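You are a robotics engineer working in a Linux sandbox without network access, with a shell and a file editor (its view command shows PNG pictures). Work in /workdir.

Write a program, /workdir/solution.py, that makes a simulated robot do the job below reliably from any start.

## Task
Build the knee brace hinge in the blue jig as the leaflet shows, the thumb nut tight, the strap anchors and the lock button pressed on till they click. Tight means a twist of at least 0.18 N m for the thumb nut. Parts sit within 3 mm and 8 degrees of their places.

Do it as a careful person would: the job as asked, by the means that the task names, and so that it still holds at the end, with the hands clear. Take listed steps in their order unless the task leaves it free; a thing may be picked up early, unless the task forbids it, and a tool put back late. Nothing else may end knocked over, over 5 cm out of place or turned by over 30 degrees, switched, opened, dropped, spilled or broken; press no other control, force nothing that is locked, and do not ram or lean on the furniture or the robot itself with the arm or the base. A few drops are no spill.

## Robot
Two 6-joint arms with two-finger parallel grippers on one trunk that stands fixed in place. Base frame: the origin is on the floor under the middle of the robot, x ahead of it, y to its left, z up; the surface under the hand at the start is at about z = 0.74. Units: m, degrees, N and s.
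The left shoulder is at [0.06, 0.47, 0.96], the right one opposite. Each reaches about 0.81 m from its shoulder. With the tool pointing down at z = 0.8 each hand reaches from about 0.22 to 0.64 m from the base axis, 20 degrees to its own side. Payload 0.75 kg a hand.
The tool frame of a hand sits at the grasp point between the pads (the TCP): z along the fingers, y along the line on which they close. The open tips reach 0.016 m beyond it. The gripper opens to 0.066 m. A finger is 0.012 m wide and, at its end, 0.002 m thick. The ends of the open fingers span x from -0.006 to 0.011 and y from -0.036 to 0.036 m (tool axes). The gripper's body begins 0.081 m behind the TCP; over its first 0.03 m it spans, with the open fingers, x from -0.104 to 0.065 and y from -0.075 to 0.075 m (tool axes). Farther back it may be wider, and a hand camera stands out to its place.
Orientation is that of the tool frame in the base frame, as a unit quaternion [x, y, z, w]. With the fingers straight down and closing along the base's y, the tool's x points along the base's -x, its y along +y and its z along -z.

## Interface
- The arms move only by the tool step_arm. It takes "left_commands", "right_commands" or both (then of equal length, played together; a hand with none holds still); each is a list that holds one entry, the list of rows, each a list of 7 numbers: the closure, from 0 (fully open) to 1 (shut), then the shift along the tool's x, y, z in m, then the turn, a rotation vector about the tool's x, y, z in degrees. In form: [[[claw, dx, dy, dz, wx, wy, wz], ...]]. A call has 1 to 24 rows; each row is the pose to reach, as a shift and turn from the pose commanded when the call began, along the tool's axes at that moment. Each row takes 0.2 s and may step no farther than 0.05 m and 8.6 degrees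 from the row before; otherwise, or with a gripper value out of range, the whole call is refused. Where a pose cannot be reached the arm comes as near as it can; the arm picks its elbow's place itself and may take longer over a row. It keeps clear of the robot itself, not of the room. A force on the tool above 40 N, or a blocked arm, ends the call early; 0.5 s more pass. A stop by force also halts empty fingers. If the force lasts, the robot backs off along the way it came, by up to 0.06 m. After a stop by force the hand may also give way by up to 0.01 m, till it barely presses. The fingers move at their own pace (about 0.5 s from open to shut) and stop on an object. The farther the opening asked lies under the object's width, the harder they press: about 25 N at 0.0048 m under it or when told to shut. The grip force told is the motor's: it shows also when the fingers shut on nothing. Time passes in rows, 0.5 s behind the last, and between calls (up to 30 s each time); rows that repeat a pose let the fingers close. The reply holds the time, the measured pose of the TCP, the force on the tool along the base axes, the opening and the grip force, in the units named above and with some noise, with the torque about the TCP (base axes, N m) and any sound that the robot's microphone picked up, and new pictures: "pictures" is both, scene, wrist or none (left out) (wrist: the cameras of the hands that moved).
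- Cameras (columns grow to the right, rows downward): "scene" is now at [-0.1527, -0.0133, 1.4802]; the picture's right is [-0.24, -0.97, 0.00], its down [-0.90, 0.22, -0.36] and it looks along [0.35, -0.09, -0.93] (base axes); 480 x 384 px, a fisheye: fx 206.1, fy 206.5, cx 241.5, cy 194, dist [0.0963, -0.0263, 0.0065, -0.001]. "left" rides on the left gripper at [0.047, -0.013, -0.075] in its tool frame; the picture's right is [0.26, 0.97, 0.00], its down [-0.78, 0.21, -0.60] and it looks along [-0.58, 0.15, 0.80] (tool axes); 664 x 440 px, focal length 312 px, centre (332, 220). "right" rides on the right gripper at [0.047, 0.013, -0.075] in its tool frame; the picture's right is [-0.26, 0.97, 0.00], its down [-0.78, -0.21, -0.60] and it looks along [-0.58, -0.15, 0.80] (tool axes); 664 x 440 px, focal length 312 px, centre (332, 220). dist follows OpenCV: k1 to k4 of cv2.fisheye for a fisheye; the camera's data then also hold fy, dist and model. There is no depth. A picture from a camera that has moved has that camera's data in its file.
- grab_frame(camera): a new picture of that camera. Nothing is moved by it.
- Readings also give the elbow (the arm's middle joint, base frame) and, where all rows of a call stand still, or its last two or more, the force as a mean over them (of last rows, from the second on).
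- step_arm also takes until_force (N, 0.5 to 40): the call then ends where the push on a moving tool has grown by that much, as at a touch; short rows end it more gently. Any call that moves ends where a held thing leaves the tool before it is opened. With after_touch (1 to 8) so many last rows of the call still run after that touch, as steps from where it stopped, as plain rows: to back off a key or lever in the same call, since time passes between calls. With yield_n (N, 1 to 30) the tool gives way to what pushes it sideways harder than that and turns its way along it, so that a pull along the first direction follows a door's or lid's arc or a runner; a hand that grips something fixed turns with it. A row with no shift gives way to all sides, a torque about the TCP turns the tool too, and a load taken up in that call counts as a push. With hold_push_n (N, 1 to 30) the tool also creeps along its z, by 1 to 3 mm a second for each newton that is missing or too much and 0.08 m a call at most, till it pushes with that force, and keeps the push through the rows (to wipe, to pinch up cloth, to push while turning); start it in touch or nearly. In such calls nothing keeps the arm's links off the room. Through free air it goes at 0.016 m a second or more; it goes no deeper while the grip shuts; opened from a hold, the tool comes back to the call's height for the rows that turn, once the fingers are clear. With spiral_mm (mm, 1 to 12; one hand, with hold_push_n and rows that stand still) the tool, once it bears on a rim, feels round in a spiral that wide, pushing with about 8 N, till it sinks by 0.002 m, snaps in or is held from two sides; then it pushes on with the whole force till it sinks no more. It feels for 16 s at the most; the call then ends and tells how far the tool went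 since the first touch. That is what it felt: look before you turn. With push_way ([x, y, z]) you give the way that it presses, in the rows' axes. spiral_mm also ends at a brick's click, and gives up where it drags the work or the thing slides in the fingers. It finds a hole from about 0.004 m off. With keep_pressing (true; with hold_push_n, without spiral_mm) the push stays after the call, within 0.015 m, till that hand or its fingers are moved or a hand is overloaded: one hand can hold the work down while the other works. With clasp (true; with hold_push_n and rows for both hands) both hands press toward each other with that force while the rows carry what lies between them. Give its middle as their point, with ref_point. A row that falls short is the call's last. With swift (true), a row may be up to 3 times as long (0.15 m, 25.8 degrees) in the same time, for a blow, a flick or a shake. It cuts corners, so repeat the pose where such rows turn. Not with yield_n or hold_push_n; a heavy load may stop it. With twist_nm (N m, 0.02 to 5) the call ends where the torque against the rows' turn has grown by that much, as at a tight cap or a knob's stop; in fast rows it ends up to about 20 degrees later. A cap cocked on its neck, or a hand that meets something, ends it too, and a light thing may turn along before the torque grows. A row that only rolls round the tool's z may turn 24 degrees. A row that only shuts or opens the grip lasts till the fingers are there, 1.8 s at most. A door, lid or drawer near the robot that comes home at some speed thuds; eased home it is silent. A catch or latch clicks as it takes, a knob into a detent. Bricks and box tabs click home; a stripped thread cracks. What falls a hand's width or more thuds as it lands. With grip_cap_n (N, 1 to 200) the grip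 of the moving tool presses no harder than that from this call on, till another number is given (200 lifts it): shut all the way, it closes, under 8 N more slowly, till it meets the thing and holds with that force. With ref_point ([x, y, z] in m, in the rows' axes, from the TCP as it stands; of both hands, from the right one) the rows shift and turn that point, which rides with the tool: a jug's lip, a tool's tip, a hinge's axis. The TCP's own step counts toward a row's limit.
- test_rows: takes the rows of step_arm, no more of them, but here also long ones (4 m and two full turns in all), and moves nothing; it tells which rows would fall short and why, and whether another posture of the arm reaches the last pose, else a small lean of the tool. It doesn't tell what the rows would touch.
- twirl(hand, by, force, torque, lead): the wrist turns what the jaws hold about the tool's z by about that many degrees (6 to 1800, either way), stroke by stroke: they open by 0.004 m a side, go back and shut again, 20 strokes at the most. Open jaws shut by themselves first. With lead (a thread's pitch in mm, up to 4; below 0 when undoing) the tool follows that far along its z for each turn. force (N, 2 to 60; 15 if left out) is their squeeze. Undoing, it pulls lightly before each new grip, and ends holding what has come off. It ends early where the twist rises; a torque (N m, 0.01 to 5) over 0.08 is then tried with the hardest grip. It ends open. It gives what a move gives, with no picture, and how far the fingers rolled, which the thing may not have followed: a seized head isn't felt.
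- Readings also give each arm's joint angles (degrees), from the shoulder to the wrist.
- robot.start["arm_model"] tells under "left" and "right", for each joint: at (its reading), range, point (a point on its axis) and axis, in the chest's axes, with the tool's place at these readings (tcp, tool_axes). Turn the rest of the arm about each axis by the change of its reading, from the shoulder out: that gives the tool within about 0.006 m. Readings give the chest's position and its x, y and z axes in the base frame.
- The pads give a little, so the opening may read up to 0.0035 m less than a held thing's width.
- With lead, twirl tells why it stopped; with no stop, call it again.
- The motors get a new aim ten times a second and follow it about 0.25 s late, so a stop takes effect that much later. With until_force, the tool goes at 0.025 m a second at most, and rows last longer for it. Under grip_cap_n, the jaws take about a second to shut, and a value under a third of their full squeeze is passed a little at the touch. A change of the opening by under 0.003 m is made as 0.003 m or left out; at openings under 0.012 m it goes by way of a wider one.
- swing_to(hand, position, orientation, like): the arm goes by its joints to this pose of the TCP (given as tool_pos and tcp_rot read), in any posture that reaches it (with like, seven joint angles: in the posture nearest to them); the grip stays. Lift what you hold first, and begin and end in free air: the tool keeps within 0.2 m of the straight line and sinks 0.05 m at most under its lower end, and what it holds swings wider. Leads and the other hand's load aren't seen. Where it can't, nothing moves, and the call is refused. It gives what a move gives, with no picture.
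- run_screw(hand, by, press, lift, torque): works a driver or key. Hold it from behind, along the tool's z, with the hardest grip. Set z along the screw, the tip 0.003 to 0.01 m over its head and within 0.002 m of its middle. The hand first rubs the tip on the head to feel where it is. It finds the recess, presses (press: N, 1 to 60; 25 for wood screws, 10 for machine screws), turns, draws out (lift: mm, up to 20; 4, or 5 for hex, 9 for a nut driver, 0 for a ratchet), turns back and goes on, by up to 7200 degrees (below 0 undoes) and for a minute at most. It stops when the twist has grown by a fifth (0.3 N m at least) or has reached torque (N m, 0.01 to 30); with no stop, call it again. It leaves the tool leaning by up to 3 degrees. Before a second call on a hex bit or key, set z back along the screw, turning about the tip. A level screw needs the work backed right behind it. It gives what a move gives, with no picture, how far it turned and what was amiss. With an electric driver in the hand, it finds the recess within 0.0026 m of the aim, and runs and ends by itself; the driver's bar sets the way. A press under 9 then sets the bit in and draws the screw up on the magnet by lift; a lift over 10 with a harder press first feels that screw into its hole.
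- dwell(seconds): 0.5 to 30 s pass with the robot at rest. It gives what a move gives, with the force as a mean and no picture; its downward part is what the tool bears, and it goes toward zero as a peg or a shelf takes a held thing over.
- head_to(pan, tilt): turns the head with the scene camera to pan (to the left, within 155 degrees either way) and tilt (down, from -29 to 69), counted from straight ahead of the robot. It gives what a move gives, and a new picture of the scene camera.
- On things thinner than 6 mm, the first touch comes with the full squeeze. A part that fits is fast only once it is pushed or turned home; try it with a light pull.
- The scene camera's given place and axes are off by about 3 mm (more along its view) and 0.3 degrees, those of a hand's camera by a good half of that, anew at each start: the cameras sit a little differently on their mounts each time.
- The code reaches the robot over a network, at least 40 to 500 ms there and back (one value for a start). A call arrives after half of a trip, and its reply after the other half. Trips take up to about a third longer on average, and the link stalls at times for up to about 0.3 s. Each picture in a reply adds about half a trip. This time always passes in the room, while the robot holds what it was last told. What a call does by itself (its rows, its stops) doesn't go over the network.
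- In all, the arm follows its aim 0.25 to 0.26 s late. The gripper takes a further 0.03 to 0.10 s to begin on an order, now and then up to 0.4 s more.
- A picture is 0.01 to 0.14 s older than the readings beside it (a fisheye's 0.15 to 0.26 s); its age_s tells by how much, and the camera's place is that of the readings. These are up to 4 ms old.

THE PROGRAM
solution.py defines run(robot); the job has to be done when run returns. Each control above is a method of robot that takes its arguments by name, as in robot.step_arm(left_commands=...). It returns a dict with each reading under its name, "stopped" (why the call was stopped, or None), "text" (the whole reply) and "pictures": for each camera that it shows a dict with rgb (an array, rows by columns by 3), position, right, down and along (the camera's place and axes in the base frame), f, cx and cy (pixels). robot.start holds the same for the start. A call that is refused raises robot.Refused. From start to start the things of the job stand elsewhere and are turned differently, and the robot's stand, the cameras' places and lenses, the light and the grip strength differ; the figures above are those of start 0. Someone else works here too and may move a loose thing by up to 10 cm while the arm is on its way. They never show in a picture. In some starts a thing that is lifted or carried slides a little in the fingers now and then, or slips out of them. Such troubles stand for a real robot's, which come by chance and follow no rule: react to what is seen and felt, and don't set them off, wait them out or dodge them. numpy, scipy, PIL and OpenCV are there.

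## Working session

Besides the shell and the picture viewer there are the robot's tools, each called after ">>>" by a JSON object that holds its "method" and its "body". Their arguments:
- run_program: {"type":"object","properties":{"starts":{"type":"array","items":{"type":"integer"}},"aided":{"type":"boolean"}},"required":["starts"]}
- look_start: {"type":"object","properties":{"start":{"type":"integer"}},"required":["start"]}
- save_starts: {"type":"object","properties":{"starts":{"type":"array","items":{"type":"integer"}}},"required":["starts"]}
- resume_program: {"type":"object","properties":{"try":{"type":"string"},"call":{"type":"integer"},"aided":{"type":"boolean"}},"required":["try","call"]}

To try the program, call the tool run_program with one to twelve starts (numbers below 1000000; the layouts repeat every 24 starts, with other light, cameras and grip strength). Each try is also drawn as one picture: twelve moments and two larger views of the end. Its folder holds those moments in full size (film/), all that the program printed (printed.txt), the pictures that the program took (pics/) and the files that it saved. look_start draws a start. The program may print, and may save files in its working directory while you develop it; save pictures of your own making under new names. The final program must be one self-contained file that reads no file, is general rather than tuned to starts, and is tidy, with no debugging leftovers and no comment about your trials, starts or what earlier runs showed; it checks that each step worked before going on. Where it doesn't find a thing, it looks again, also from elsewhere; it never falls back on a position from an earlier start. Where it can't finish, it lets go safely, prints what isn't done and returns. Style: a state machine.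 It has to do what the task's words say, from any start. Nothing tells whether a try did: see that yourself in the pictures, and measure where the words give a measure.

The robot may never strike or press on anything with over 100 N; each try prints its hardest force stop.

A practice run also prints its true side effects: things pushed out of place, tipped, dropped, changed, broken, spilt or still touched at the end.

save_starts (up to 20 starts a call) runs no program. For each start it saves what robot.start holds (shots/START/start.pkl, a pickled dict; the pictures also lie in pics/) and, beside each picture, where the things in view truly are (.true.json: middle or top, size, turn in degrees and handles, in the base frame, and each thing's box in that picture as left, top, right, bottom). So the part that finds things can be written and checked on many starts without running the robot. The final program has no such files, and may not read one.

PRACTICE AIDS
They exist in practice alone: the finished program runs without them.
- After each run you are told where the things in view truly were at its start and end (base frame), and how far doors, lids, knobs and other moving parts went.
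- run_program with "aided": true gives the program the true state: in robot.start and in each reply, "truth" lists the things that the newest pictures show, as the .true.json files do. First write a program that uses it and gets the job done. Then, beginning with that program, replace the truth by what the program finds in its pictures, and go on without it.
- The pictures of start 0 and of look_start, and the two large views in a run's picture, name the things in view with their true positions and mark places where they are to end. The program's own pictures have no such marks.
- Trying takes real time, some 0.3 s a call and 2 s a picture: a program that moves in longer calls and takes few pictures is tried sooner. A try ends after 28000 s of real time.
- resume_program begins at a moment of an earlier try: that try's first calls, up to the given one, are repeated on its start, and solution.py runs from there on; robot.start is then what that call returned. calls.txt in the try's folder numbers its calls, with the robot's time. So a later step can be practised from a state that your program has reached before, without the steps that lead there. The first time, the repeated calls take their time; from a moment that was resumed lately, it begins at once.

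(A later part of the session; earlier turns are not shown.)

```bash
cd /workdir && cat src/a_geometry.py src/b_models.py
```

```text
import itertools
from collections import namedtuple

import cv2
import numpy as np
from scipy.spatial import ConvexHull
from scipy.spatial.transform import Rotation

MM = 0.001
DEG = np.pi / 180
TABLE_Z = 0.74
HANDS = ("left", "right")
SIDE = {"left": 1.0, "right": -1.0}


# ---------------------------------------------------------------- poses (4 x 4 matrices)

def turn(vector):
    return cv2.Rodrigues(np.asarray(vector, float))[0]


def turn_vector(matrix):
    return Rotation.from_matrix(matrix).as_rotvec()


def rot_y(angle):
    return turn([0.0, angle, 0.0])


def rot_z(angle):
    return turn([0.0, 0.0, angle])


def pose(position=(0, 0, 0), rotation=None):
    result = np.eye(4)
    result[:3, 3] = position
    if rotation is not None:
        result[:3, :3] = rotation
    return result


def inverse(t):
    return pose(-t[:3, :3].T @ t[:3, 3], t[:3, :3].T)


def apply(t, points):
    return np.asarray(points) @ t[:3, :3].T + t[:3, 3]


def nudge(t, step):
    """Shift by step[:3] and turn by step[3:] about the pose's own origin, in its parent's axes."""
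    return pose(t[:3, 3] + step[:3], turn(step[3:]) @ t[:3, :3])


def gap(a, b):
    """The step that nudges b to a."""
    return np.r_[a[:3, 3] - b[:3, 3], turn_vector(a[:3, :3] @ b[:3, :3].T)]


def shifted(t, shift):
    return pose(t[:3, 3] + shift, t[:3, :3])


def raised(t, height):
    return shifted(t, [0, 0, height])


def yaw_of(t):
    return np.arctan2(t[1, 0] - t[0, 1], t[0, 0] + t[1, 1])


def tilt_of(t):
    return np.arccos(np.clip(t[2, 2], -1, 1))


def wrap(angle, period=2 * np.pi):
    return (angle + period / 2) % period - period / 2


def norm(vector):
    return float(np.linalg.norm(vector))


def spread(shift, tilt, yaw=None, height=None):
    """Covariance of a pose step."""
    height = shift if height is None else height
    yaw = tilt if yaw is None else yaw
    return np.diag(np.square([shift, shift, height, tilt, tilt, yaw]))


def lever(arm):
    """Takes a step about one point to the same step about a point that lies arm away."""
    result = np.eye(6)
    result[:3, 3:] = np.cross(np.eye(3), -np.asarray(arm, float))
    return result


def both_halves(rotation):
    """Takes a step into other axes."""
    return np.kron(np.eye(2), rotation)


# ---------------------------------------------------------------- convex solids

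class Solid:
    """A convex piece of a thing. Corners are given in mm."""

    def __init__(self, corners, colour, seen=True):
        self.corners = np.asarray(corners, float) * MM
        self.colour = colour
        self.seen = seen
        hull = ConvexHull(self.corners)
        self.planes = hull.equations[np.unique(hull.equations.round(5), axis=0, return_index=True)[1]]
        self.triangles = self.corners[hull.simplices]

    def skin(self, spacing):
        """Points all over its surface."""
        points = []
        for triangle in self.triangles:
            count = int(np.linalg.norm(triangle - np.roll(triangle, 1, 0), axis=1).max() / spacing * 1.5) + 1
            shares = np.array([(i, j, count - i - j) for i in range(count + 1) for j in range(count + 1 - i)]) / count
            points.append(shares @ triangle)
        points = np.vstack(points)
        return np.vstack([self.corners, points[np.unique(np.rint(points / spacing), axis=0, return_index=True)[1]]])


def ring(radius, x=0.0, y=0.0, sides=None, phase=0.0):
    sides = sides or (12 if radius < 3 else 20 if radius < 8 else 44)
    angles = (np.arange(sides) + phase) * 2 * np.pi / sides
    return np.c_[x + radius * np.cos(angles), y + radius * np.sin(angles)]


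def oblong(length, width, x=0.0, y=0.0, round_=0.0):
    """Outline that is length long along x, with points along long sides so that it can be cut at the camera."""
    a, b = length / 2 - round_, width / 2 - round_
    if round_:
        arc = np.linspace(0, np.pi / 2, 6)
        quarter = np.c_[a + round_ * np.cos(arc), b + round_ * np.sin(arc)]
    else:
        quarter = np.array([[a, b]])
    along_x = [[u, width / 2] for u in np.arange(0, a - 5, 20)] if length > 70 else []
    along_y = [[length / 2, v] for v in np.arange(0, b - 5, 20)] if width > 70 else []
    quarter = np.vstack([quarter, *along_x, *along_y])
    return np.vstack([quarter * s for s in ((1, 1), (1, -1), (-1, 1), (-1, -1))]) + [x, y]


def stack(colour, *levels, seen=True):
    """The solid spanned by outlines at heights."""
    return Solid(np.vstack([np.c_[line, np.full(len(line), z)] for line, z in levels]), colour, seen)


def prism(colour, outline, low, high, seen=True):
    return stack(colour, (outline, low), (outline, high), seen=seen)


def mark(colour, outline, z, layer=1):
    return prism(colour, outline, z, z + 0.03 * layer)


def peg(x, y, radius, low, high, tip, point):
    """A steel pin whose last tip mm taper to the radius point."""
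    sides = len(ring(radius))
    return stack("steel", (ring(radius, x, y), low), (ring(radius, x, y), high - tip), (ring(point, x, y, sides), high))


def fill_hull(image, pixels, value):
    hull = cv2.convexHull(np.clip(pixels * 16, -1e6, 1e6).round().astype(np.int32))
    cv2.fillConvexPoly(image, hull, value, shift=4)


def grown(image, cells):
    return cv2.dilate(image, cv2.getStructuringElement(cv2.MORPH_ELLIPSE, (2 * cells + 1, 2 * cells + 1)))


# ---------------------------------------------------------------- what the things look like (mm)

# Colour of each surface as a share of the table's (red, green, blue), and how much its brightness varies.
COLOURS = {
    "unknown": (0.6, 0.6, 0.6, 3.0), "table": (0.95, 0.95, 0.95, 0.12), "finger": (0.17, 0.17, 0.16, 0.5),
    "blue": (0.48, 0.67, 0.87, 0.18), "block": (1.08, 1.06, 0.98, 0.1), "block side": (0.5, 0.52, 0.52, 0.35),
    "steel": (0.5, 0.52, 0.55, 0.38), "wood": (0.73, 0.56, 0.36, 0.25), "navy": (0.19, 0.34, 0.66, 0.25),
    "black": (0.27, 0.27, 0.27, 0.27), "nylon": (1.1, 1.1, 1.0, 0.1), "bore": (0.55, 0.55, 0.5, 0.35),
    "alu": (0.95, 0.97, 0.95, 0.15), "hole": (0.35, 0.3, 0.25, 0.5), "teal": (0.35, 0.8, 0.8, 0.2),
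    "orange": (1.1, 0.65, 0.35, 0.2), "grey": (0.75, 0.77, 0.77, 0.12), "grey side": (0.5, 0.5, 0.5, 0.25),
    "red": (0.86, 0.27, 0.24, 0.25), "green": (0.25, 0.65, 0.3, 0.25), "foam": (0.13, 0.17, 0.3, 0.3),
    "shell": (0.55, 0.56, 0.58, 0.18), "slot": (0.25, 0.25, 0.25, 0.3), "brass": (0.55, 0.38, 0.1, 0.35),
    "dark": (0.08, 0.07, 0.07, 0.5), "strip": (0.65, 0.65, 0.62, 0.4), "dark red": (0.35, 0.08, 0.07, 0.4),
}
SIGNS = list(itertools.product((1, -1), repeat=2))
NESTS = ((195, 19), (105, 19), (-95, 26), (-175, 26))
WASHER_PEGS = ((28.5, -80), (28.5, -20), (-28.5, -20))
PIN_HOLES = {"green pin": (-18.6, 10.75), "red pin": (-18.6, -10.75)}


def jig_solids():
    solids = [prism("blue", oblong(121.6, 458, 0, 10), 0, 12.2)]
    for y, top in NESTS:
        outline = oblong(80, 37.8, 0, y)
        solids += [prism("block side", outline, 12.2, top), mark("block", outline, top)]
        pins = [(51.2, 0), (-51.2, 0)] + [(28 * s, 28.5 * t) for s, t in SIGNS]
        solids += [peg(a, y + b, 2.8, 12.2, top + 9, 2, 1.9) for a, b in pins]
    solids += [peg(38.1, 10.6 * s, 2.8, 12.2, 55.6, 2, 1.9) for s in (1, -1)]
    solids += [peg(23.15 * s, 23.15 * t, 2.8, 12.2, 28.5, 2, 1.9) for s, t in SIGNS]
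    return solids + [prism("steel", ring(3.9, 51.8 * s, 10 + 221 * t), 12.2, 16.7) for s, t in SIGNS]


def tray_solids():
    solids = [prism("wood", oblong(110, 519.4, 1.5, 9.8), 0, 7.3), prism("wood", oblong(20, 62, -28.5, -102, 3), 7.3, 22)]
    solids += [prism("wood", oblong(94.5, 7, 0, y), 7.3, 18) for y in (110, 235)]
    for x, y in WASHER_PEGS + ((-4.8, -200),):
        solids += [prism("wood", ring(6, x, y), 7.3, 18), prism("steel", ring(3, x, y), 18, 23.3, seen=False)]
    return solids


def tabbed(colour, radius, width, low, high):
    return [prism(colour, ring(radius), low, high), prism(colour, oblong(24, width, 32), low, high)]


def bar_solids(end, holes, label):
    outline = np.vstack([ring(10.85, 0, end - 10.85 * np.sign(end)), oblong(21.7, abs(end) - 10.85, 0, (end - 10.85 * np.sign(end)) / 2)])
    return [prism("alu", outline, 0, 4), prism("alu", ring(13.7), 0, 4.01), mark("hole", ring(4.5), 4),
            *[mark("hole", ring(4.75, 0, y), 4) for y in holes], mark(label, oblong(15.7, 39.7, 0, sum(holes) / 2), 4)]


def plate_solids():
    holes = [ring(3.45, *hole) for hole in (*PIN_HOLES.values(), (-21.5, 0))] + [ring(4.45)]
    return tabbed("grey side", 29, 14.1, 0, 8) + tabbed("grey", 29, 14.1, 8, 8.03) + [mark("hole", hole, 8, 2) for hole in holes]


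def pin_solids(colour):
    head = stack(colour, (ring(5.1), 24.9), (ring(5.85), 25.7), (ring(5.85), 34.2), (ring(5.1), 35))
    return [head, prism("steel", ring(3.1), 0, 24.9)]


def cuff_solids():
    outline = oblong(94.7, 49.5, round_=12)
    return [prism("foam", outline, 0, 5.6), prism("shell", outline, 5.6, 11.5), peg(0, 0, 4.05, 11.5, 26, 2.9, 1.6),
            *[mark("slot", oblong(4, 34, x), 11.5) for x in (38, -38)]]


def nut_solids():
    return [prism("black", ring(17.8, sides=12), 12, 24), prism("brass", ring(8.6, sides=24), 0, 12), mark("dark", ring(4.1), 24)]


def button_solids():
    return [prism("red", oblong(33.2, 21.3, round_=4), 4, 15), prism("red", oblong(29, 15.7), 0, 4), mark("dark red", ring(4.5), 15)]


def anchor_solids():
    return [prism("black", oblong(51.2, 27.4, round_=3.3), 3.5, 15), prism("black", oblong(49.8, 21.6), 0, 3.5),
            mark("dark", ring(4.5), 15), *[mark("strip", oblong(5.4, 22.2, x), 15) for x in (18.6, -18.6)]]


def finger_solids(side):
    """One finger of the shut gripper, in the tool's frame."""
    tip = [[x, y, 16] for x in (8.8, -1.07) for y in (-0.24, 1.27)]
    middle = [[-18, 4.28, -33], [-18, 17.87, -33], [18.89, 4.79, -33], [18.89, 21.77, -33]]
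    back = list(itertools.product((-27, 21), (6, 27), (-57,)))
    knuckle = [[x, y, z] for x, z in ring(9, 19, -49) for y in (5, 28)]
    root = list(itertools.product((-27, 21), (6, 30), (-81,)))
    pieces = (tip + middle, middle + back, back + knuckle + root)
    return [Solid(np.multiply(piece, [1, side, 1]), "finger", seen=piece is pieces[0]) for piece in pieces]


FINGERS = {side: finger_solids(side) for side in (1, -1)}
PALM = [prism("finger", oblong(50, 150, -2), -111, -81, seen=False), prism("finger", oblong(64, 64), -200, -111, seen=False),
        prism("finger", oblong(80, 50, -64), -150, -95, seen=False)]
LENS = [prism("finger", oblong(40, 60, 45), -105, -75, seen=False)]
TABLE = [prism("table", oblong(700, 1300), -20, 0, seen=False)]

# period: the turn in degrees after which a thing looks the same (0: round). grips: where the fingertips may take it,
# each as (direction of the hand in degrees, x, y, z, width between the fingers), the best ones first.
Kind = namedtuple("Kind", "solids period grips")
KINDS = {
    "jig": Kind(jig_solids(), 360, []),
    "tray": Kind(tray_solids(), 360, []),
    "cuff": Kind(cuff_solids(), 180, [(0, x, 0, 9, 50) for x in (0, -12, 12)]),
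    "pad": Kind([prism("navy", ring(28.5), 0, 10)], 0, [(0, 0, 0, 8.5, 58)]),
    "hub": Kind(tabbed("black", 28.7, 13.4, 0, 5.6) + [peg(0, 0, 3.9, 5.6, 46, 2, 3.1)], 360,
                [(way, 0, 0, 36, 8) for way in range(-84, 85, 6)]),
    "washer": Kind([prism("nylon", ring(13), 0, 3), mark("bore", ring(4.5), 3)], 0, [(0, 0, 0, 2, 26)]),
    "thigh bar": Kind(bar_solids(221.3, (105, 195), "teal") + [peg(0, 55, 4, 4, 13, 2.4, 2.1)], 360,
                      [(-90, 0, y, 2.5, 22) for y in (135, 125, 145, 155)]),
    "calf bar": Kind(bar_solids(-198.7, (-95, -175), "orange"), 360, [(90, 0, -y, 2.5, 22) for y in (135, 125, 115, 145, 160)]),
    "plate": Kind(plate_solids(), 360, [(way, 0, 0, 4.5, 58) for way in range(-66, 67, 6)]),
    "green pin": Kind(pin_solids("green"), 0, [(0, 0, 0, 31.5, 12)]),
    "red pin": Kind(pin_solids("red"), 0, [(0, 0, 0, 31.5, 12)]),
    "nut": Kind(nut_solids(), 30, [(15, 0, 0, 19, 35)]),
    "button": Kind(button_solids(), 180, [(0, 0, 0, 10, 22), (90, 0, 0, 10, 34)]),
    "anchor": Kind(anchor_solids(), 180, [(0, 0, 0, 10, 28), (90, 0, 0, 10, 52)]),
}
TRAY_PLACES = [("washer", *at, 18) for at in WASHER_PEGS] + [
    ("plate", -4.8, -200, 18), ("green pin", -28.5, -80.8, 8), ("red pin", -28.5, -122.8, 8),
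    ("thigh bar", 28.8, 45, 18), ("calf bar", -26.2, 250, 18)]
```

```bash
cd /workdir && cat src/c_vision.py
```

```text
# ---------------------------------------------------------------- pictures and edges

def table_white(rgb):
    """The colour of the table: the bluer ones among the brightest greys."""
    colours = rgb[::4, ::4].reshape(-1, 3) + 1.0
    level = colours.mean(1)
    greys = colours[np.ptp(colours, axis=1) < 0.25 * level]
    greys = greys[greys.mean(1) > 0.75 * np.percentile(greys.mean(1), 97)] if len(greys) else colours
    blueness = greys[:, 2] / greys[:, 0]
    return np.median(greys[blueness >= np.percentile(blueness, 40)], 0)


class Shot:
    """A hand camera's picture with its colours scaled so that the table is white."""

    def __init__(self, picture, white):
        self.f = picture["f"]
        self.centre = np.array([picture["cx"], picture["cy"]]) - 0.5
        self.image = cv2.GaussianBlur(picture["rgb"].astype(np.float32) / np.float32(white), (0, 0), 0.6)
        self.size = np.array(self.image.shape[1::-1])
        self.slopes = None
        self.likenesses = {}

    def project(self, points):
        return points[..., :2] / np.maximum(points[..., 2:], 1e-4) * self.f + self.centre

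    def rays(self, pixels):
        return np.c_[(pixels - self.centre) / self.f, np.ones(len(pixels))]

    def inside(self, pixels, margin=4):
        return ((pixels > margin) & (pixels < self.size - 1 - margin)).all(-1)

    def colours(self, pixels):
        return cv2.remap(self.image, pixels.astype(np.float32), None, cv2.INTER_LINEAR, borderMode=cv2.BORDER_REPLICATE)

    def likeness(self, colour):
        """For every second pixel, how well it has this colour (0 to 1)."""
        if colour not in self.likenesses:
            offs = {c: self.image[::2, ::2] - COLOUR_MEAN[c] for c in (colour, COLOUR_INDEX["table"])}
            far = {c: (off @ COLOUR_WEIGHT[c] * off).sum(-1) for c, off in offs.items()}
            self.likenesses[colour] = (far[colour] <= far[COLOUR_INDEX["table"]] + 1) / (1 + np.square(far[colour] / 10))
        return self.likenesses[colour]

    def slope_at(self, pixels):
        if self.slopes is None:
            soft = cv2.GaussianBlur(self.image, (0, 0), 1.5)
            self.slopes = np.dstack([cv2.Sobel(soft, -1, 1, 0, scale=0.5), cv2.Sobel(soft, -1, 0, 1, scale=0.5)])
        index = np.clip(np.rint(pixels).astype(int), 0, self.size - 1)
        return self.slopes[index[..., 1], index[..., 0]]


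def contrast_table():
    """For each pair of colours: the direction that tells them apart best, scaled to 1, and how clear that is."""
    means = np.array([COLOURS[c][:3] for c in COLOURS])
    covs = [np.outer(m, m) * COLOURS[c][3] ** 2 + np.outer(m - m.mean(), m - m.mean()) * 0.15 ** 2
            + np.eye(3) * (0.02 + 0.03 * m.mean()) ** 2 for c, m in zip(COLOURS, means)]
    way, clear = np.zeros((len(means), len(means), 3)), np.zeros((len(means), len(means)))
    for i, j in itertools.permutations(range(len(means)), 2):
        direction = np.linalg.solve(covs[i] + covs[j], means[i] - means[j])
        strength = direction @ (means[i] - means[j]) + 1e-9
        way[i, j] = direction / strength
        noise = 0.012 * norm(way[i, j])
        clear[i, j] = min(1.0, np.sqrt(strength) / 2.5, 0.08 / noise) if strength > 0.8 else 0.0
    return means, np.linalg.inv(covs), way, clear


COLOUR_INDEX = {name: i for i, name in enumerate(COLOURS)}
COLOUR_MEAN, COLOUR_WEIGHT, COLOUR_WAY, COLOUR_CLEAR = contrast_table()


class Sketch:
    """How a list of (solids, pose in the camera) would appear in a shot."""

    def __init__(self, shot, things):
        self.shot = shot
        self.things = things
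        self.pieces = []
        for owner, (solids, place) in enumerate(things):
            for solid in solids:
                corners = apply(place, solid.corners)
                ahead = np.flatnonzero(corners[:, 2] > 0.004)
                if len(ahead) < 3:
                    continue
                pixels = shot.project(corners[ahead])
                low, high = pixels.min(0), pixels.max(0)
                if len(ahead) < len(corners):
                    low, high = low - 2000, high + 2000
                if (high > 0).all() and (low < shot.size).all():
                    self.pieces.append((owner, solid, ahead, pixels, low, high))
        self.colours = np.array([COLOUR_INDEX[p[1].colour] for p in self.pieces] + [COLOUR_INDEX["unknown"]])

    def cast(self, pixels):
        """Index of the piece that each pixel shows (-1 for none), and its depth."""
        rays = self.shot.rays(pixels)
        depth, hit = np.full(len(rays), np.inf), np.full(len(rays), -1)
        u, v = pixels[:, 0], pixels[:, 1]
        for k, (owner, solid, _, _, low, high) in enumerate(self.pieces):
            near = np.flatnonzero((u >= low[0]) & (u <= high[0]) & (v >= low[1]) & (v <= high[1]))
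            if len(near):
                place = self.things[owner][1]
                normals = solid.planes[:, :3] @ place[:3, :3].T
                slope = rays[near] @ normals.T + 1e-12
                reach = (normals @ place[:3, 3] - solid.planes[:, 3]) / slope
                enter = np.where(slope < 0, reach, 0).max(1)
                leave = np.where(slope > 0, reach, np.inf).min(1)
                first = (enter < leave) & (enter > 0) & (enter < depth[near])
                depth[near[first]], hit[near[first]] = enter[first], k
        return hit, depth

    def edges(self, spacing=4.0):
        """Points on the visible outlines of the first thing, where the colour should change."""
        found = [np.zeros((0, 6))]
        place = self.things[0][1]
        for k, (owner, solid, ahead, pixels, _, _) in enumerate(self.pieces):
            if owner > 0 or not solid.seen:
                continue
            hull = cv2.convexHull(pixels.astype(np.float32), returnPoints=False)[:, 0]
            after = np.roll(hull, -1)
            sides = pixels[after] - pixels[hull]
            lengths = np.linalg.norm(sides, axis=1) + 1e-9
            useful = np.minimum(lengths, 700)
            ends = np.cumsum(useful)
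            at = np.arange(spacing / 2, ends[-1], spacing if ends[-1] < 700 else 2 * spacing)
            side = np.searchsorted(ends, at)
            part = 1 - (ends[side] - at) / useful[side]
            first, second = ahead[hull[side]], ahead[after[side]]
            depths = apply(place, solid.corners)[:, 2]
            part = part * depths[first] / (part * depths[first] + (1 - part) * depths[second])
            points = solid.corners[first] * (1 - part[:, None]) + solid.corners[second] * part[:, None]
            normals = (sides / lengths[:, None])[side][:, ::-1] * [1, -1]
            found.append(np.c_[np.full(len(at), k), points, normals])
        found = np.vstack(found)
        found = found[self.shot.inside(self.shot.project(apply(place, found[:, 1:4])))]
        piece, points, normals = found[:, 0].astype(int), apply(place, found[:, 1:4]), found[:, 4:]
        offsets = np.array([-2.5, -0.4, 0.4, 2.5, -6.0, 6.0])
        hit, depth = self.cast((self.shot.project(points) + offsets[:, None, None] * normals).reshape(-1, 2))
        hit, depth = hit.reshape(6, -1), depth.reshape(6, -1)
        colour = self.colours[hit]
        finger = colour == COLOUR_INDEX["finger"]
        keep = (hit[1] == piece) & (colour[2] == colour[3]) & (COLOUR_CLEAR[colour[1], colour[2]] > 0)
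        keep &= (colour[0] == colour[1]) | (COLOUR_CLEAR[colour[0], colour[1]] < 0.5)
        keep &= depth[2] > points[:, 2] - 0.002
        keep &= finger[1] | ~(finger[2] | (finger & (depth < points[:, 2] + 0.004)).any(0))
        return Edges(found[keep, 1:4], normals[keep], colour[1][keep], colour[2][keep])


Edges = namedtuple("Edges", "point normal inner outer")


def unlike(colours, index):
    """Squared distance of colours (points by samples by 3) from the colour expected at each point."""
    off = colours - COLOUR_MEAN[index][:, None]
    return (off @ COLOUR_WEIGHT[index] * off).sum(-1)


def find_edges(shot, edges, pixels, reach):
    """Along each normal: the offset of the best-fitting colour step, and how convincing it is (0 to 1)."""
    reach = np.broadcast_to(reach, len(pixels))
    span = int(np.ceil(reach.max())) + 4
    offsets = np.arange(-span, span + 0.1, 0.5)
    line = pixels[:, None] + offsets[:, None] * edges.normal[:, None]
    along = edges.normal[:, None, ::-1] * [1, -1]
    profile = (shot.colours(line) + shot.colours(line + along) + shot.colours(line - along)) / 3
    value = np.einsum("nkc,nc->nk", profile, COLOUR_WAY[edges.inner, edges.outer])
    step = (value[:, 2:-8] + value[:, 3:-7] - value[:, 7:-3] - value[:, 8:-2]) / 2
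    offsets = offsets[5:-5]
    fitting = 1 / (1 + (unlike(profile[:, :-10], edges.inner) + unlike(profile[:, 10:], edges.outer)) / 25)
    peak = np.zeros(step.shape, bool)
    peak[:, 1:-1] = (step[:, 1:-1] >= step[:, :-2]) & (step[:, 1:-1] > step[:, 2:])
    quality = np.clip(step / 0.45, 0, 1) * np.minimum(1.4 * fitting, 1) * peak * (step > 0.1)
    best = np.clip((quality * np.exp(-np.square(offsets / reach[:, None]))).argmax(1), 1, len(offsets) - 2)
    rows = np.arange(len(best))
    before, here, after = step[rows, best - 1], step[rows, best], step[rows, best + 1]
    fine = np.clip(0.5 * (before - after) / np.minimum(before - 2 * here + after, -1e-6), -0.5, 0.5)
    offset = offsets[best] + 0.5 * fine
    return offset, quality[rows, best] * (np.abs(offset) < 1.3 * reach)


def best_shift(shot, edges, pixels, reach):
    """The shift of the whole sketch, up to reach pixels, that lays its edges on the picture's."""
    pick = np.arange(0, len(pixels), max(1, len(pixels) // 250))
    pattern = -np.einsum("nd,nc->ndc", edges.normal[pick], COLOUR_WAY[edges.inner[pick], edges.outer[pick]]).reshape(-1, 6)
    steps = np.arange(-(reach // 2) * 2, reach + 1, 2.0)
    shifts = np.array(list(itertools.product(steps, steps)))
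    response = np.einsum("snk,nk->sn", shot.slope_at(pixels[pick] + shifts[:, None]), pattern.astype(np.float32))
    score = np.clip(response, -0.2, 0.6) @ COLOUR_CLEAR[edges.inner[pick], edges.outer[pick]]
    return shifts[(score * (1 - 0.15 * (shifts ** 2).sum(1) / reach ** 2)).argmax()]


def pixel_slopes(shot, points):
    """How the pixels of points (camera frame) move with a shift and a turn of them about the camera."""
    x, y, z = points.T
    zero = np.zeros(len(z))
    by_shift = (shot.f / z)[:, None, None] * np.stack([np.c_[zero + 1, zero, -x / z], np.c_[zero, zero + 1, -y / z]], 1)
    return np.concatenate([by_shift, np.cross(points[:, None], by_shift)], 2)


# place: the thing's pose in the camera. A step d from there costs d' weight d / 2 - pull' d.
# support: the share of its edges that the picture bears out. count: how many of those there are.
Fit = namedtuple("Fit", "place weight pull support count")


def fit_thing(shot, solids, start, prior, others, carried=()):
    """Lay a thing's edges on the picture, from the pose start with covariance prior. Carried things move with it."""
    place, stiffness = start, np.linalg.inv(prior)
    edges, reach = None, None
    for stage, narrowing in enumerate((None, 1.0, 0.8, 0.55, 0.35, 0.2)):
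        if stage in (0, 4) or norm(gap(place, sketched)[:3]) > 0.002 or norm(gap(place, sketched)[3:]) > 0.03:
            sketched = place
            edges = Sketch(shot, [(solids, place)] + [(s, place @ p) for s, p in carried] + others).edges()
        if len(edges.point) < 10:
            return Fit(place, np.zeros((6, 6)), np.zeros(6), 0.0, 0.0)
        points = apply(place, edges.point)
        pixels = shot.project(points)
        slopes = pixel_slopes(shot, points) @ lever(-place[:3, 3])
        if stage == 0:
            mean = slopes.mean(0)
            doubt = mean @ prior @ mean.T
            reach = min(11.0, 3 * np.sqrt(np.einsum("ndi,ij,ndj->", slopes, prior, slopes) / len(pixels) / 2))
            if np.trace(doubt) > 8:
                shift = best_shift(shot, edges, pixels, min(70, 2.2 * np.sqrt(np.trace(doubt))))
                place = nudge(place, prior @ mean.T @ np.linalg.solve(doubt + np.eye(2), shift))
                off_mean = slopes - mean
                reach = min(reach, 4 + 2.5 * np.sqrt(np.einsum("ndi,ij,ndj->", off_mean, prior, off_mean) / len(pixels) / 2))
            continue
        now = max(2.5, reach * narrowing)
        offset, quality = find_edges(shot, edges, pixels, now)
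        per_mm = shot.f * MM / points[:, 2]
        clear = COLOUR_CLEAR[edges.inner, edges.outer]
        noise = np.hypot(0.25 * now, 0.2 * per_mm)
        weights = quality * clear / (noise ** 2 + offset ** 2)
        rows = np.c_[np.einsum("nd,ndk->nk", edges.normal, slopes), np.hypot(0.25, 0.1 * per_mm)]
        weight, pull = rows.T @ (rows * weights[:, None]), rows.T @ (weights * offset)
        swelling = weight[:6, 6] / (weight[6, 6] + 1)
        weight, pull = weight[:6, :6] - np.outer(swelling, weight[6, :6]), pull[:6] - swelling * pull[6]
        step = np.linalg.solve(weight + stiffness, pull + stiffness @ gap(start, place))
        place, pull = nudge(place, step), pull - weight @ step
    good = clear @ ((quality > 0.25) & (np.abs(offset - rows[:, :6] @ step) < 0.9 + 0.25 * per_mm))
    size = np.ptp(edges.point, axis=0).max() + 0.005
    softer = np.linalg.inv(np.eye(6) + weight @ spread(0.1 * MM, 0.15 * MM / size))
    return Fit(place, softer @ weight, softer @ pull, good / (clear.sum() + 2), good)


# ---------------------------------------------------------------- finding things

class Pattern:
    """Points on a thing's top with their colours, and points just beside it."""

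    def __init__(self, solids):
        corners = np.vstack([solid.corners for solid in solids])
        cell = max(0.7 * MM, np.ptp(corners, axis=0).max() / 250)
        origin = corners[:, :2].min(0) - 14 * cell
        owner = np.zeros((np.ptp(corners[:, :2], axis=0) / cell + 29).astype(int)[::-1], np.uint8)
        solids = sorted(solids, key=lambda solid: solid.corners[:, 2].max())
        for k, solid in enumerate(solids):
            fill_hull(owner, (solid.corners[:, :2] - origin) / cell, k + 1)
        tops = np.array([0] + [solid.corners[:, 2].max() for solid in solids])
        colours = np.array([0] + [COLOUR_INDEX[solid.colour] for solid in solids])

        def some(mask, count):
            cells = np.argwhere(mask)
            cells = cells[np.random.default_rng(0).permutation(len(cells))[:count]]
            return cells[:, ::-1] * cell + origin, owner[tuple(cells.T)]

        inner, which = some((owner > 0) & (grown(owner, 2) == 255 - grown(255 - owner, 2)), 70)
        self.inner, self.colours = np.c_[inner, tops[which]], colours[which]
        self.main = np.bincount(self.colours).argmax()
        beside = some((grown(owner, 8) > 0) & (grown(owner, 4) == 0), 40)[0]
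        self.beside = [np.c_[beside, np.full(len(beside), z)] for z in (0, np.median(self.inner[:, 2]))]


def spot(shot, camera, hidden, pattern, places, yaws):
    """Of upright poses at these places and yaws, the best-looking ones that lie apart, as (score, pose)."""
    view = inverse(camera)

    def sample(points, colour):
        pixels = shot.project(points)
        index = np.clip(pixels / 2, 0, np.array(hidden.shape[::-1]) - 1).astype(int)
        unseen = hidden[index[..., 1], index[..., 0]] | ~shot.inside(pixels, 1) | (points[..., 2] < 0.02)
        return np.where(unseen, 0.25, shot.likeness(colour)[index[..., 1], index[..., 0]])

    centres = apply(view, places)
    probes = pattern.inner[pattern.colours == pattern.main][:12] @ view[:3, :3].T
    likely = sample(centres[:, None] + probes, pattern.main).mean(1) > 0.33
    places, centres = places[likely], centres[likely]
    scores = np.zeros((len(places), len(yaws)))
    for k, yaw in enumerate(yaws):
        axes = (view[:3, :3] @ rot_z(yaw)).T
        for colour in np.unique(pattern.colours):
            scores[:, k] += sample(centres[:, None] + pattern.inner[pattern.colours == colour] @ axes, colour).sum(1)
        spill = np.minimum(*[sample(centres[:, None] + points @ axes, pattern.main) for points in pattern.beside])
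        scores[:, k] = scores[:, k] / len(pattern.inner) - spill.mean(1)
    found = []
    while len(found) < 5 and scores.size and scores.max() > 0.3:
        at, k = np.unravel_index(scores.argmax(), scores.shape)
        found.append((scores[at, k], pose(places[at], rot_z(yaws[k]))))
        scores[np.linalg.norm(places - places[at], axis=1) < 0.022] = 0
    return found


def find_board(picture, board, tint):
    """The pose of the bluish (tint 1) or brownish (-1) oblong board in the head's picture, or None."""
    cell, white = 0.003, table_white(picture["rgb"])
    low, high = board.corners.min(0), board.corners.max(0)
    size = (np.rint((high - low)[1::-1] / cell / 2).astype(int) * 2 + 1)
    lens = np.array([[picture["f"], 0, picture["cx"] - 0.5], [0, picture["fy"], picture["cy"] - 0.5], [0, 0, 1]])
    cells = np.dstack(np.meshgrid(np.arange(-90, 91), np.arange(-170, 171), [0], indexing="ij")) * cell
    best = (0.35, None)
    for yaw in np.arange(-20, 20.5, 1) * DEG:
        places = apply(pose([0.55, 0, TABLE_Z + 0.7 * high[2]], rot_z(yaw)), cells)
        seen = apply(inverse(picture_pose(picture)), places)
        pixels = cv2.fisheye.distortPoints(seen[..., :2] / seen[..., 2:], lens, np.array(picture["dist"], float))
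        colours = cv2.remap(picture["rgb"], pixels.astype(np.float32), None, cv2.INTER_LINEAR) / white
        tinted = np.clip(tint * (colours[..., 2] - colours[..., 0]) / 0.25 - 0.2, 0, 1)
        inner, outer = (cv2.boxFilter(tinted, -1, tuple(s.tolist()), normalize=False) for s in (size, size + 12))
        score = (inner - 1.5 * (outer - inner)) / size.prod()
        if score.max() > best[0]:
            centre = places[np.unravel_index(score.argmax(), score.shape)] - rot_z(yaw) @ (low + high) / 2
            best = (score.max(), pose([*centre[:2], TABLE_Z], rot_z(yaw)))
    return best[1]


def picture_pose(picture):
    axes = np.array([picture["right"], picture["down"], picture["along"]]).T
    return pose(picture["position"], Rotation.from_matrix(axes).as_matrix())
```

```bash
cd /workdir && cat src/d_arm_model.py src/e_belief.py src/f_arm.py
```

```text
# ---------------------------------------------------------------- the arms' geometry

UPPER_ARM, FOREARM, HAND, FULL_OPENING = 0.3059, 0.3, 0.2, 0.066
JOINT_LOW = np.array([-170, -85, 19, -170, -98, -170])
JOINT_HIGH = np.array([170, 81, 160, 170, 120, 170])
JOINT_ZERO = np.array([0, 11.31, -11.31, 0, 0, 0]) * DEG


def shoulder(hand):
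    return np.array([0.06, 0.47 * SIDE[hand], 0.96])


def forward(hand, q):
    """The tool's pose at these joint angles, and how a step of it follows from a step of the joints."""
    side = SIDE[hand]
    axes = ([0, 0, -side], [0, 1, 0], [0, 1, 0], [0, 0, -side], [0, 1, 0], [0, 0, -side])
    links = (0, UPPER_ARM, FOREARM, 0, 0, HAND)
    rotation, point, joints = np.eye(3), shoulder(hand), []
    for axis, angle, link in zip(axes, q, links):
        joints.append((point, rotation @ axis))
        rotation = rotation @ turn(np.multiply(axis, angle))
        point = point + rotation[:, 2] * link
    points, ways = np.array(joints).transpose(1, 0, 2)
    return pose(point, rotation), np.c_[np.cross(ways, point - points), ways].T


def joints_for(hand, tool, near=None):
    """Elbow-up joint angles for a tool pose; of the two wrist postures, the one that is nearer to near."""
    side = SIDE[hand]
    wrist = tool[:3, 3] - HAND * tool[:3, 2] - shoulder(hand)
    length = min(norm(wrist), UPPER_ARM + FOREARM - 1e-6)
    heading = np.arctan2(wrist[1], wrist[0])
    elbow = np.arccos(np.clip((length ** 2 - UPPER_ARM ** 2 - FOREARM ** 2) / (2 * UPPER_ARM * FOREARM), -1, 1))
    lift = np.arctan2(norm(wrist[:2]), wrist[2]) - np.arctan2(FOREARM * np.sin(elbow), UPPER_ARM + FOREARM * np.cos(elbow))
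    rest = (rot_z(heading) @ rot_y(lift + elbow)).T @ tool[:3, :3]
    roll, bend, spin = np.arctan2(rest[1, 2], rest[0, 2]), np.arccos(np.clip(rest[2, 2], -1, 1)), np.arctan2(rest[2, 1], -rest[2, 0])
    options = [np.array([-side * heading, lift, elbow, wrap(-side * (roll + flip)), bend * sign, wrap(-side * (spin + flip))])
               for flip, sign in ((0, 1), (np.pi, -1))]
    if near is None:
        return min(options, key=lambda q: abs(q[3]))
    return min(options, key=lambda q: np.abs(q - near)[3:].sum())


def weight_torques(hand, q):
    """About what the arm's own weight asks of each joint."""
    tool, slopes = forward(hand, q)
    torques = slopes.T @ lever(-0.11 * tool[:3, 2]).T @ [0, 0, -9.0, 0, 0, 0]
    return torques + np.array([0, 3.8 * np.sin(q[1]), 0, 0, 0, 0]) + np.array([0, 1.4, 1.4, 0, 0, 0]) * np.sin(q[1] + q[2])


def leaning(heading, tilt):
    """The tool's orientation with the fingers leaning toward heading by tilt, and closing level."""
    return rot_z(heading) @ rot_y(-tilt) @ np.diag([-1.0, 1.0, -1.0])


def heading_to(hand, point):
    return np.arctan2(point[1] - shoulder(hand)[1], point[0] - shoulder(hand)[0])


def stretch(hand, tool):
    """How far the wrist would be from the shoulder."""
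    return norm(tool[:3, 3] - HAND * tool[:3, 2] - shoulder(hand))


# ---------------------------------------------------------------- where everything is believed to be

class Belief:
    """One Kalman filter over the arms' reading errors, the cameras' mounts and the poses of all things."""

    def __init__(self):
        self.cov = np.zeros((0, 0))
        self.members = []

    def enrol(self, member, cov):
        first = len(self.cov)
        self.cov = np.pad(self.cov, (0, len(cov)))
        self.cov[first:, first:] = cov
        self.members.append(member)
        return slice(first, len(self.cov))

    def restart(self, rows, cov):
        self.cov[rows] = 0
        self.cov[:, rows] = 0
        self.cov[rows, rows] = cov

    def relation(self, frame, thing):
        """The thing's pose in a frame, and how a step of that follows from the unknowns."""
        outer, inner = frame.world(), thing.world()
        slopes = thing.slopes(inner[:3, 3]) - frame.slopes(inner[:3, 3])
        return inverse(outer) @ inner, both_halves(outer[:3, :3].T) @ slopes

    def expect(self, frame, thing):
        place, slopes = self.relation(frame, thing)
        return place, slopes @ self.cov @ slopes.T

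    def surprise(self, camera, thing, fit):
        """Squared distance, in standard deviations, of a fit from what was expected."""
        place, cov = self.expect(camera, thing)
        pull = fit.pull + fit.weight @ gap(fit.place, place)
        step = cov @ np.linalg.solve(np.eye(6) + fit.weight @ cov, pull)
        return step @ np.linalg.solve(cov, step)

    def absorb(self, camera, thing, fit):
        total = np.zeros(len(self.cov))
        for _ in range(2):
            place, slopes = self.relation(camera, thing)
            gain = self.cov @ slopes.T @ np.linalg.inv(np.eye(6) + fit.weight @ slopes @ self.cov @ slopes.T)
            step = gain @ (fit.pull + fit.weight @ (gap(fit.place, place) + slopes @ total)) - total
            for member in self.members:
                member.correct(step[member.rows])
            total += step
        self.cov = self.cov - gain @ fit.weight @ slopes @ self.cov
        self.cov = (self.cov + self.cov.T) / 2


class Frame:
    """A pose that rides with a parent, or stands in the base frame."""

    def __init__(self, belief, parent, local, cov):
        self.belief, self.parent, self.local = belief, parent, local
        self.rows = belief.enrol(self, cov)

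    def outer(self):
        return self.parent.world() if self.parent else np.eye(4)

    def world(self):
        return self.outer() @ self.local

    def slopes(self, point):
        result = self.parent.slopes(point) if self.parent else np.zeros((6, len(self.belief.cov)))
        result[:, self.rows] = lever(point - self.world()[:3, 3]) @ both_halves(self.outer()[:3, :3])
        return result

    def correct(self, step):
        self.local = nudge(self.local, step)

    def loosen(self, cov):
        self.belief.cov[self.rows, self.rows] += cov


class Thing(Frame):
    """play is the covariance of how it may have moved unseen."""

    def __init__(self, belief, name, parent, local, cov, play):
        super().__init__(belief, parent, local, cov)
        self.name, self.kind, self.play = name, KINDS[name], play
        self.lost = False

    def put(self, parent, local, cov, play):
        self.parent, self.local, self.play, self.lost = parent, local, play, False
        self.belief.restart(self.rows, cov)

    def hand_over(self, parent, play):
        """From now on it rides with another parent."""
        self.local, slopes = self.belief.relation(parent, self)
        self.parent, self.play = parent, play
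        self.belief.cov[self.rows] = slopes @ self.belief.cov
        self.belief.cov[:, self.rows] = self.belief.cov @ slopes.T


class Tool:
    """The true pose of a hand, from the joint angles that go with its reading.

    The errors are: each joint's zero, the give of four joints under the arm's weight, the place of the arm's base,
    that of the hand on the wrist, and a rest that is forgotten as the hand moves on.
    """

    REST = spread(0.5 * MM, 0.14 * DEG)

    def __init__(self, belief, hand, q):
        self.belief, self.hand, self.q = belief, hand, q
        sizes = np.r_[np.array([0.7, 1.0, 1.5, 2.5, 2.0, 2.0]) * DEG, np.array([0.05, 0.1, 0.5, 0.5]) * DEG,
                      [1 * MM] * 3, [0.15 * DEG] * 3, [1 * MM] * 3, [0.4 * DEG] * 3, np.sqrt(np.diag(self.REST))]
        self.errors = np.zeros(len(sizes))
        self.rows = belief.enrol(self, np.diag(sizes ** 2))
        self.cached = None

    def model(self, q):
        """The true pose at these joint angles, and how a step of it follows from the errors."""
        tool, joints = forward(self.hand, q + self.errors[:6])
        load = (weight_torques(self.hand, q) - [0, 8.5, 3.8, 0, 0, 0])[1:5]
        slopes = np.c_[joints, joints[:, 1:5] * load, lever(tool[:3, 3] - shoulder(self.hand)), both_halves(tool[:3, :3]), np.eye(6)]
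        return nudge(tool, slopes[:, 6:] @ self.errors[6:]), slopes

    def joints(self, tool, near=None):
        """The joint angles that would be read with the hand truly at this pose."""
        aim = tool
        for _ in range(3):
            q = joints_for(self.hand, aim, None if near is None else near + self.errors[:6]) - self.errors[:6]
            aim = nudge(tool, -self.model(q)[1][:, 6:] @ self.errors[6:])
        return q

    def world(self):
        self.cached = self.cached or self.model(self.q)
        return self.cached[0]

    def slopes(self, point):
        result = np.zeros((6, len(self.belief.cov)))
        result[:, self.rows] = lever(point - self.world()[:3, 3]) @ self.cached[1]
        return result

    def correct(self, step):
        self.errors = self.errors + step
        self.cached = None

    def follow(self, q):
        moved = gap(forward(self.hand, q)[0], forward(self.hand, self.q)[0])
        self.q, self.cached = q, None
        self.forget(np.exp(-norm(moved[:3]) / 0.06 - norm(moved[3:]) / 0.5 - 0.01))

    def forget(self, keep):
        rest = slice(self.rows.stop - 6, self.rows.stop)
        self.errors[-6:] *= keep
        self.belief.cov[rest] *= keep
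        self.belief.cov[:, rest] *= keep
        self.belief.cov[rest, rest] += (1 - keep ** 2) * self.REST
        self.cached = None


# ---------------------------------------------------------------- moving soft arms

class Slack:
    """Learns how far from its command each joint comes to rest: sag under weight, and friction against its way."""

    # Per joint, in degrees: sag, sag per N m more than the usual load, friction, friction per N m more.
    USUAL = np.array([[0, 0, 0.22, 0], [1.4, 0.15, 0.78, 0.07], [0.5, 0.15, 0.46, 0.05],
                      [0, 1.1, 0.14, 0], [0.07, 0.4, 0.1, 0], [0, 0, 0.27, 0]]) * DEG
    DOUBT = np.array([[0.03, 0, 0.06, 0], [0.15, 0.04, 0.1, 0.02], [0.2, 0.2, 0.1, 0.08],
                      [0.08, 0.6, 0.05, 0], [0.1, 0.5, 0.06, 0.1], [0.08, 0, 0.08, 0]]) * DEG
    LOAD = np.array([0, 8.5, 3.8, 0, 0, 0])

    def __init__(self, hand):
        self.hand = hand
        self.values = np.r_[self.USUAL.ravel(), np.zeros(6)]
        self.cov = np.diag(np.r_[self.DOUBT.ravel() ** 2, np.diag(spread(0.5 * MM, 0.1 * DEG))])

    def terms(self, q, way):
        load = weight_torques(self.hand, q) - self.LOAD
        return (np.eye(6)[:, :, None] * np.c_[np.ones(6), load, -way, -way * load]).reshape(6, 24)

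    def command(self, q, way):
        """The pose to command so that the joints, each going its way (1, -1, or 0 for staying), rest at q."""
        return nudge(forward(self.hand, q - self.terms(q, way) @ self.values[:24])[0], -self.values[24:])

    def doubt_command(self, cov):
        self.cov[24:, 24:] += cov

    def learn(self, command, q, way, moved):
        slopes = forward(self.hand, q)[1]
        rows = np.c_[slopes @ self.terms(q, way), np.eye(6)]
        unexplained = np.where(moved, 0.04 * DEG, 1.0 * DEG)
        noise = spread(0.7 * MM, 0.12 * DEG) + slopes * unexplained ** 2 @ slopes.T
        self.doubt_command(spread(0.06 * MM, 0.01 * DEG))
        miss = gap(self.command(q, way), command)
        doubt = rows @ self.cov @ rows.T + noise
        if miss @ np.linalg.solve(doubt, miss) < 60:
            gain = self.cov @ rows.T @ np.linalg.inv(doubt)
            self.values = self.values + gain @ miss
            self.cov = self.cov - gain @ rows @ self.cov


class Arm:
    WORTH_MOVING = np.array([0.02, 0.04, 0.08, 0.12, 0.1, 0.25]) * DEG

    def __init__(self, robot, belief, hand):
        self.robot, self.hand = robot, hand
        self.tool = Tool(belief, hand, self.joints_in(robot.start))
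        self.mount = inverse(forward(hand, self.tool.q)[0]) @ picture_pose(robot.start["pictures"][hand])
        self.camera = Frame(belief, self.tool, self.mount, spread(1.2 * MM, 0.15 * DEG))
        self.slack = Slack(hand)
        self.command = None
        self.closure = 0.0
        self.opening = robot.start[hand + "_opening"]
        self.reply = robot.start
        self.whites = []

    def joints_in(self, reply):
        tool = pose(reply[self.hand + "_tool_pos"], Rotation.from_quat(reply[self.hand + "_tcp_rot"]).as_matrix())
        return joints_for(self.hand, tool, np.delete(reply[self.hand + "_joint angles"], 2) * DEG + JOINT_ZERO)

    def read(self, reply):
        self.reply = reply
        self.opening = max(0.0, reply[self.hand + "_opening"])
        self.tool.follow(self.joints_in(reply))

    def shot(self, picture=None):
        picture = picture or self.robot.grab_frame(camera=self.hand)["pictures"][self.hand]
        self.tool.follow(joints_for(self.hand, picture_pose(picture) @ inverse(self.mount), self.tool.q))
        self.whites.append(table_white(picture["rgb"]))
        usual = np.median(self.whites, 0)
        return Shot(picture, usual * np.clip(self.whites[-1].mean() / usual.mean(), 0.9, 1.1))

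    def fingers(self):
        return [(FINGERS[side], pose([0, side * self.opening / 2, 0])) for side in (1, -1)]

    def swing(self, tool):
        """Go by the joints through free air, which also makes the commanded pose known."""
        q = self.tool.joints(tool)
        self.command = self.slack.command(q, np.sign(q - self.tool.q))
        self.read(self.robot.swing_to(hand=self.hand, position=self.command[:3, 3].tolist(),
                                      orientation=Rotation.from_matrix(self.command[:3, :3]).as_quat().tolist()))

    def send(self, commands, **options):
        """Command these poses row by row. Tells why the robot stopped early, or None."""
        rows, before = [], self.command
        for command in commands:
            step = gap(command, before)
            count = int(max(norm(step[:3]) / 0.045, norm(step[3:]) / (7.5 * DEG))) + 1
            rows += [nudge(before, step * (k + 1) / count) for k in range(count)]
            before = command
        for first in range(0, len(rows), 24):
            steps = [both_halves(self.command[:3, :3].T) @ gap(command, self.command) for command in rows[first:first + 24]]
            table = [[self.closure, *step[:3].round(4).tolist(), *(step[3:] / DEG).round(2).tolist()] for step in steps]
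            reply = self.robot.step_arm(**{self.hand + "_commands": [table]}, **options)
            self.command = self.command @ pose(table[-1][1:4], turn(np.multiply(table[-1][4:], DEG)))
            self.read(reply)
            if reply["stopped"]:
                self.command = forward(self.hand, self.tool.q)[0]
                self.slack.doubt_command(spread(3 * MM, 0.5 * DEG))
                return reply["stopped"]
        return None

    def follow(self, path, free=True, **options):
        """Pass through these joint angles, a row each, taking up each joint's friction before it is to move."""
        start = self.tool.q
        way, turned, commands = np.zeros(6), start.copy(), []
        path = [start, *path, path[-1]]
        for k, q in enumerate(path):
            ahead = path[min(k + 2, len(path) - 1)] - turned
            way = np.where(np.abs(ahead) > self.WORTH_MOVING, np.sign(ahead), way)
            turned = np.where(way * (q - turned) > 0, q, turned)
            commands.append(self.slack.command(turned, way))
        stopped = self.send(commands, **options)
        if free and not stopped:
            moved = (way != 0) & (np.abs(path[-1] - path[max(0, len(path) - 6)]) > 2 * self.WORTH_MOVING)
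            self.slack.learn(self.command, self.tool.q, way, moved)
        return stopped

    def line(self, goal, pace):
        """Joint angles along the straight way to goal, at about pace a row, easing in and out."""
        start, q, path = self.tool.world(), self.tool.q, []
        step = gap(goal, start)
        for share in eased(max(norm(step[:3]), 0.2 * norm(step[3:])) / pace):
            q = self.tool.joints(nudge(start, step * share), q)
            path.append(q)
        return path

    def slide(self, goal, pace=0.012, free=True, **options):
        return self.follow(self.line(goal, pace), free, **options)

    def travel(self, goal, rise):
        """Go by the joints. rise tells for a pose on the way how much higher the hand has to pass."""
        start = self.tool.q
        end = self.tool.joints(goal, start * [1, 1, 1, 0.5, 1, 0.5])
        rows = max(norm(goal[:3, 3] - self.tool.world()[:3, 3]) / 0.026, np.abs(end - start).max() / (5 * DEG))
        path = np.array([start + share * (end - start) for share in [0, *eased(rows)]])
        models = [self.tool.model(q) for q in path]
        rises = np.array([max(0.0, rise(tool)) for tool, _ in models])
        order = np.arange(len(path))
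        rises = (rises - 0.012 * np.abs(order - order[:, None])).max(1)
        lifts = np.outer(rises / [slopes[2, 1] for _, slopes in models], [0, 1, 0, 0, 0, 0])
        up, down = (np.linspace(0, 1, int(rises[k] / 0.012 + 0.7), endpoint=False)[:, None] * lifts[k] for k in (0, -1))
        return self.follow([*(start + up), *(path + lifts), *(end + down[::-1]), end])

    def trim(self, goal, point, within, tries=5):
        """Bring a point of the tool's frame over its place at goal, by the waist and the wrist alone."""
        for _ in range(tries):
            here = apply(self.tool.world(), point)
            miss = (apply(goal, point) - here)[:2]
            if norm(miss) < within:
                return True
            slopes = (lever(here - self.tool.world()[:3, 3]) @ self.tool.model(self.tool.q)[1][:, :6])[:2] * [1, 0, 0, 1, 1, 0]
            if self.follow([self.tool.q + 0.8 * np.linalg.pinv(slopes, 0.05) @ miss]):
                return False
        return norm((apply(goal, point) - apply(self.tool.world(), point))[:2]) < within

    def settle(self, goal, point=(0, 0, 0), within=1 * MM, height=1.5 * MM, angle=0.7 * DEG):
        for _ in range(3):
            miss = gap(goal, self.tool.world())
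            if norm(miss[:2]) < 2 * MM and abs(miss[2]) < height and norm(miss[3:]) < angle:
                break
            if self.slide(goal, 0.004):
                return False
        return self.trim(goal, point, within)

    def rise(self, height, pace=0.012, **options):
        return self.slide(raised(self.tool.world(), height), pace, **options)

    def open_on_the_way(self, opening):
        self.closure = float(np.clip(1 - opening / FULL_OPENING, 0, 1))

    def grip(self, opening, **options):
        self.open_on_the_way(opening)
        return self.send([self.command] * 2, **options)


def eased(rows):
    shares = np.linspace(0, 1, int(rows) + 2)[1:]
    return shares ** 2 * (3 - 2 * shares)
```

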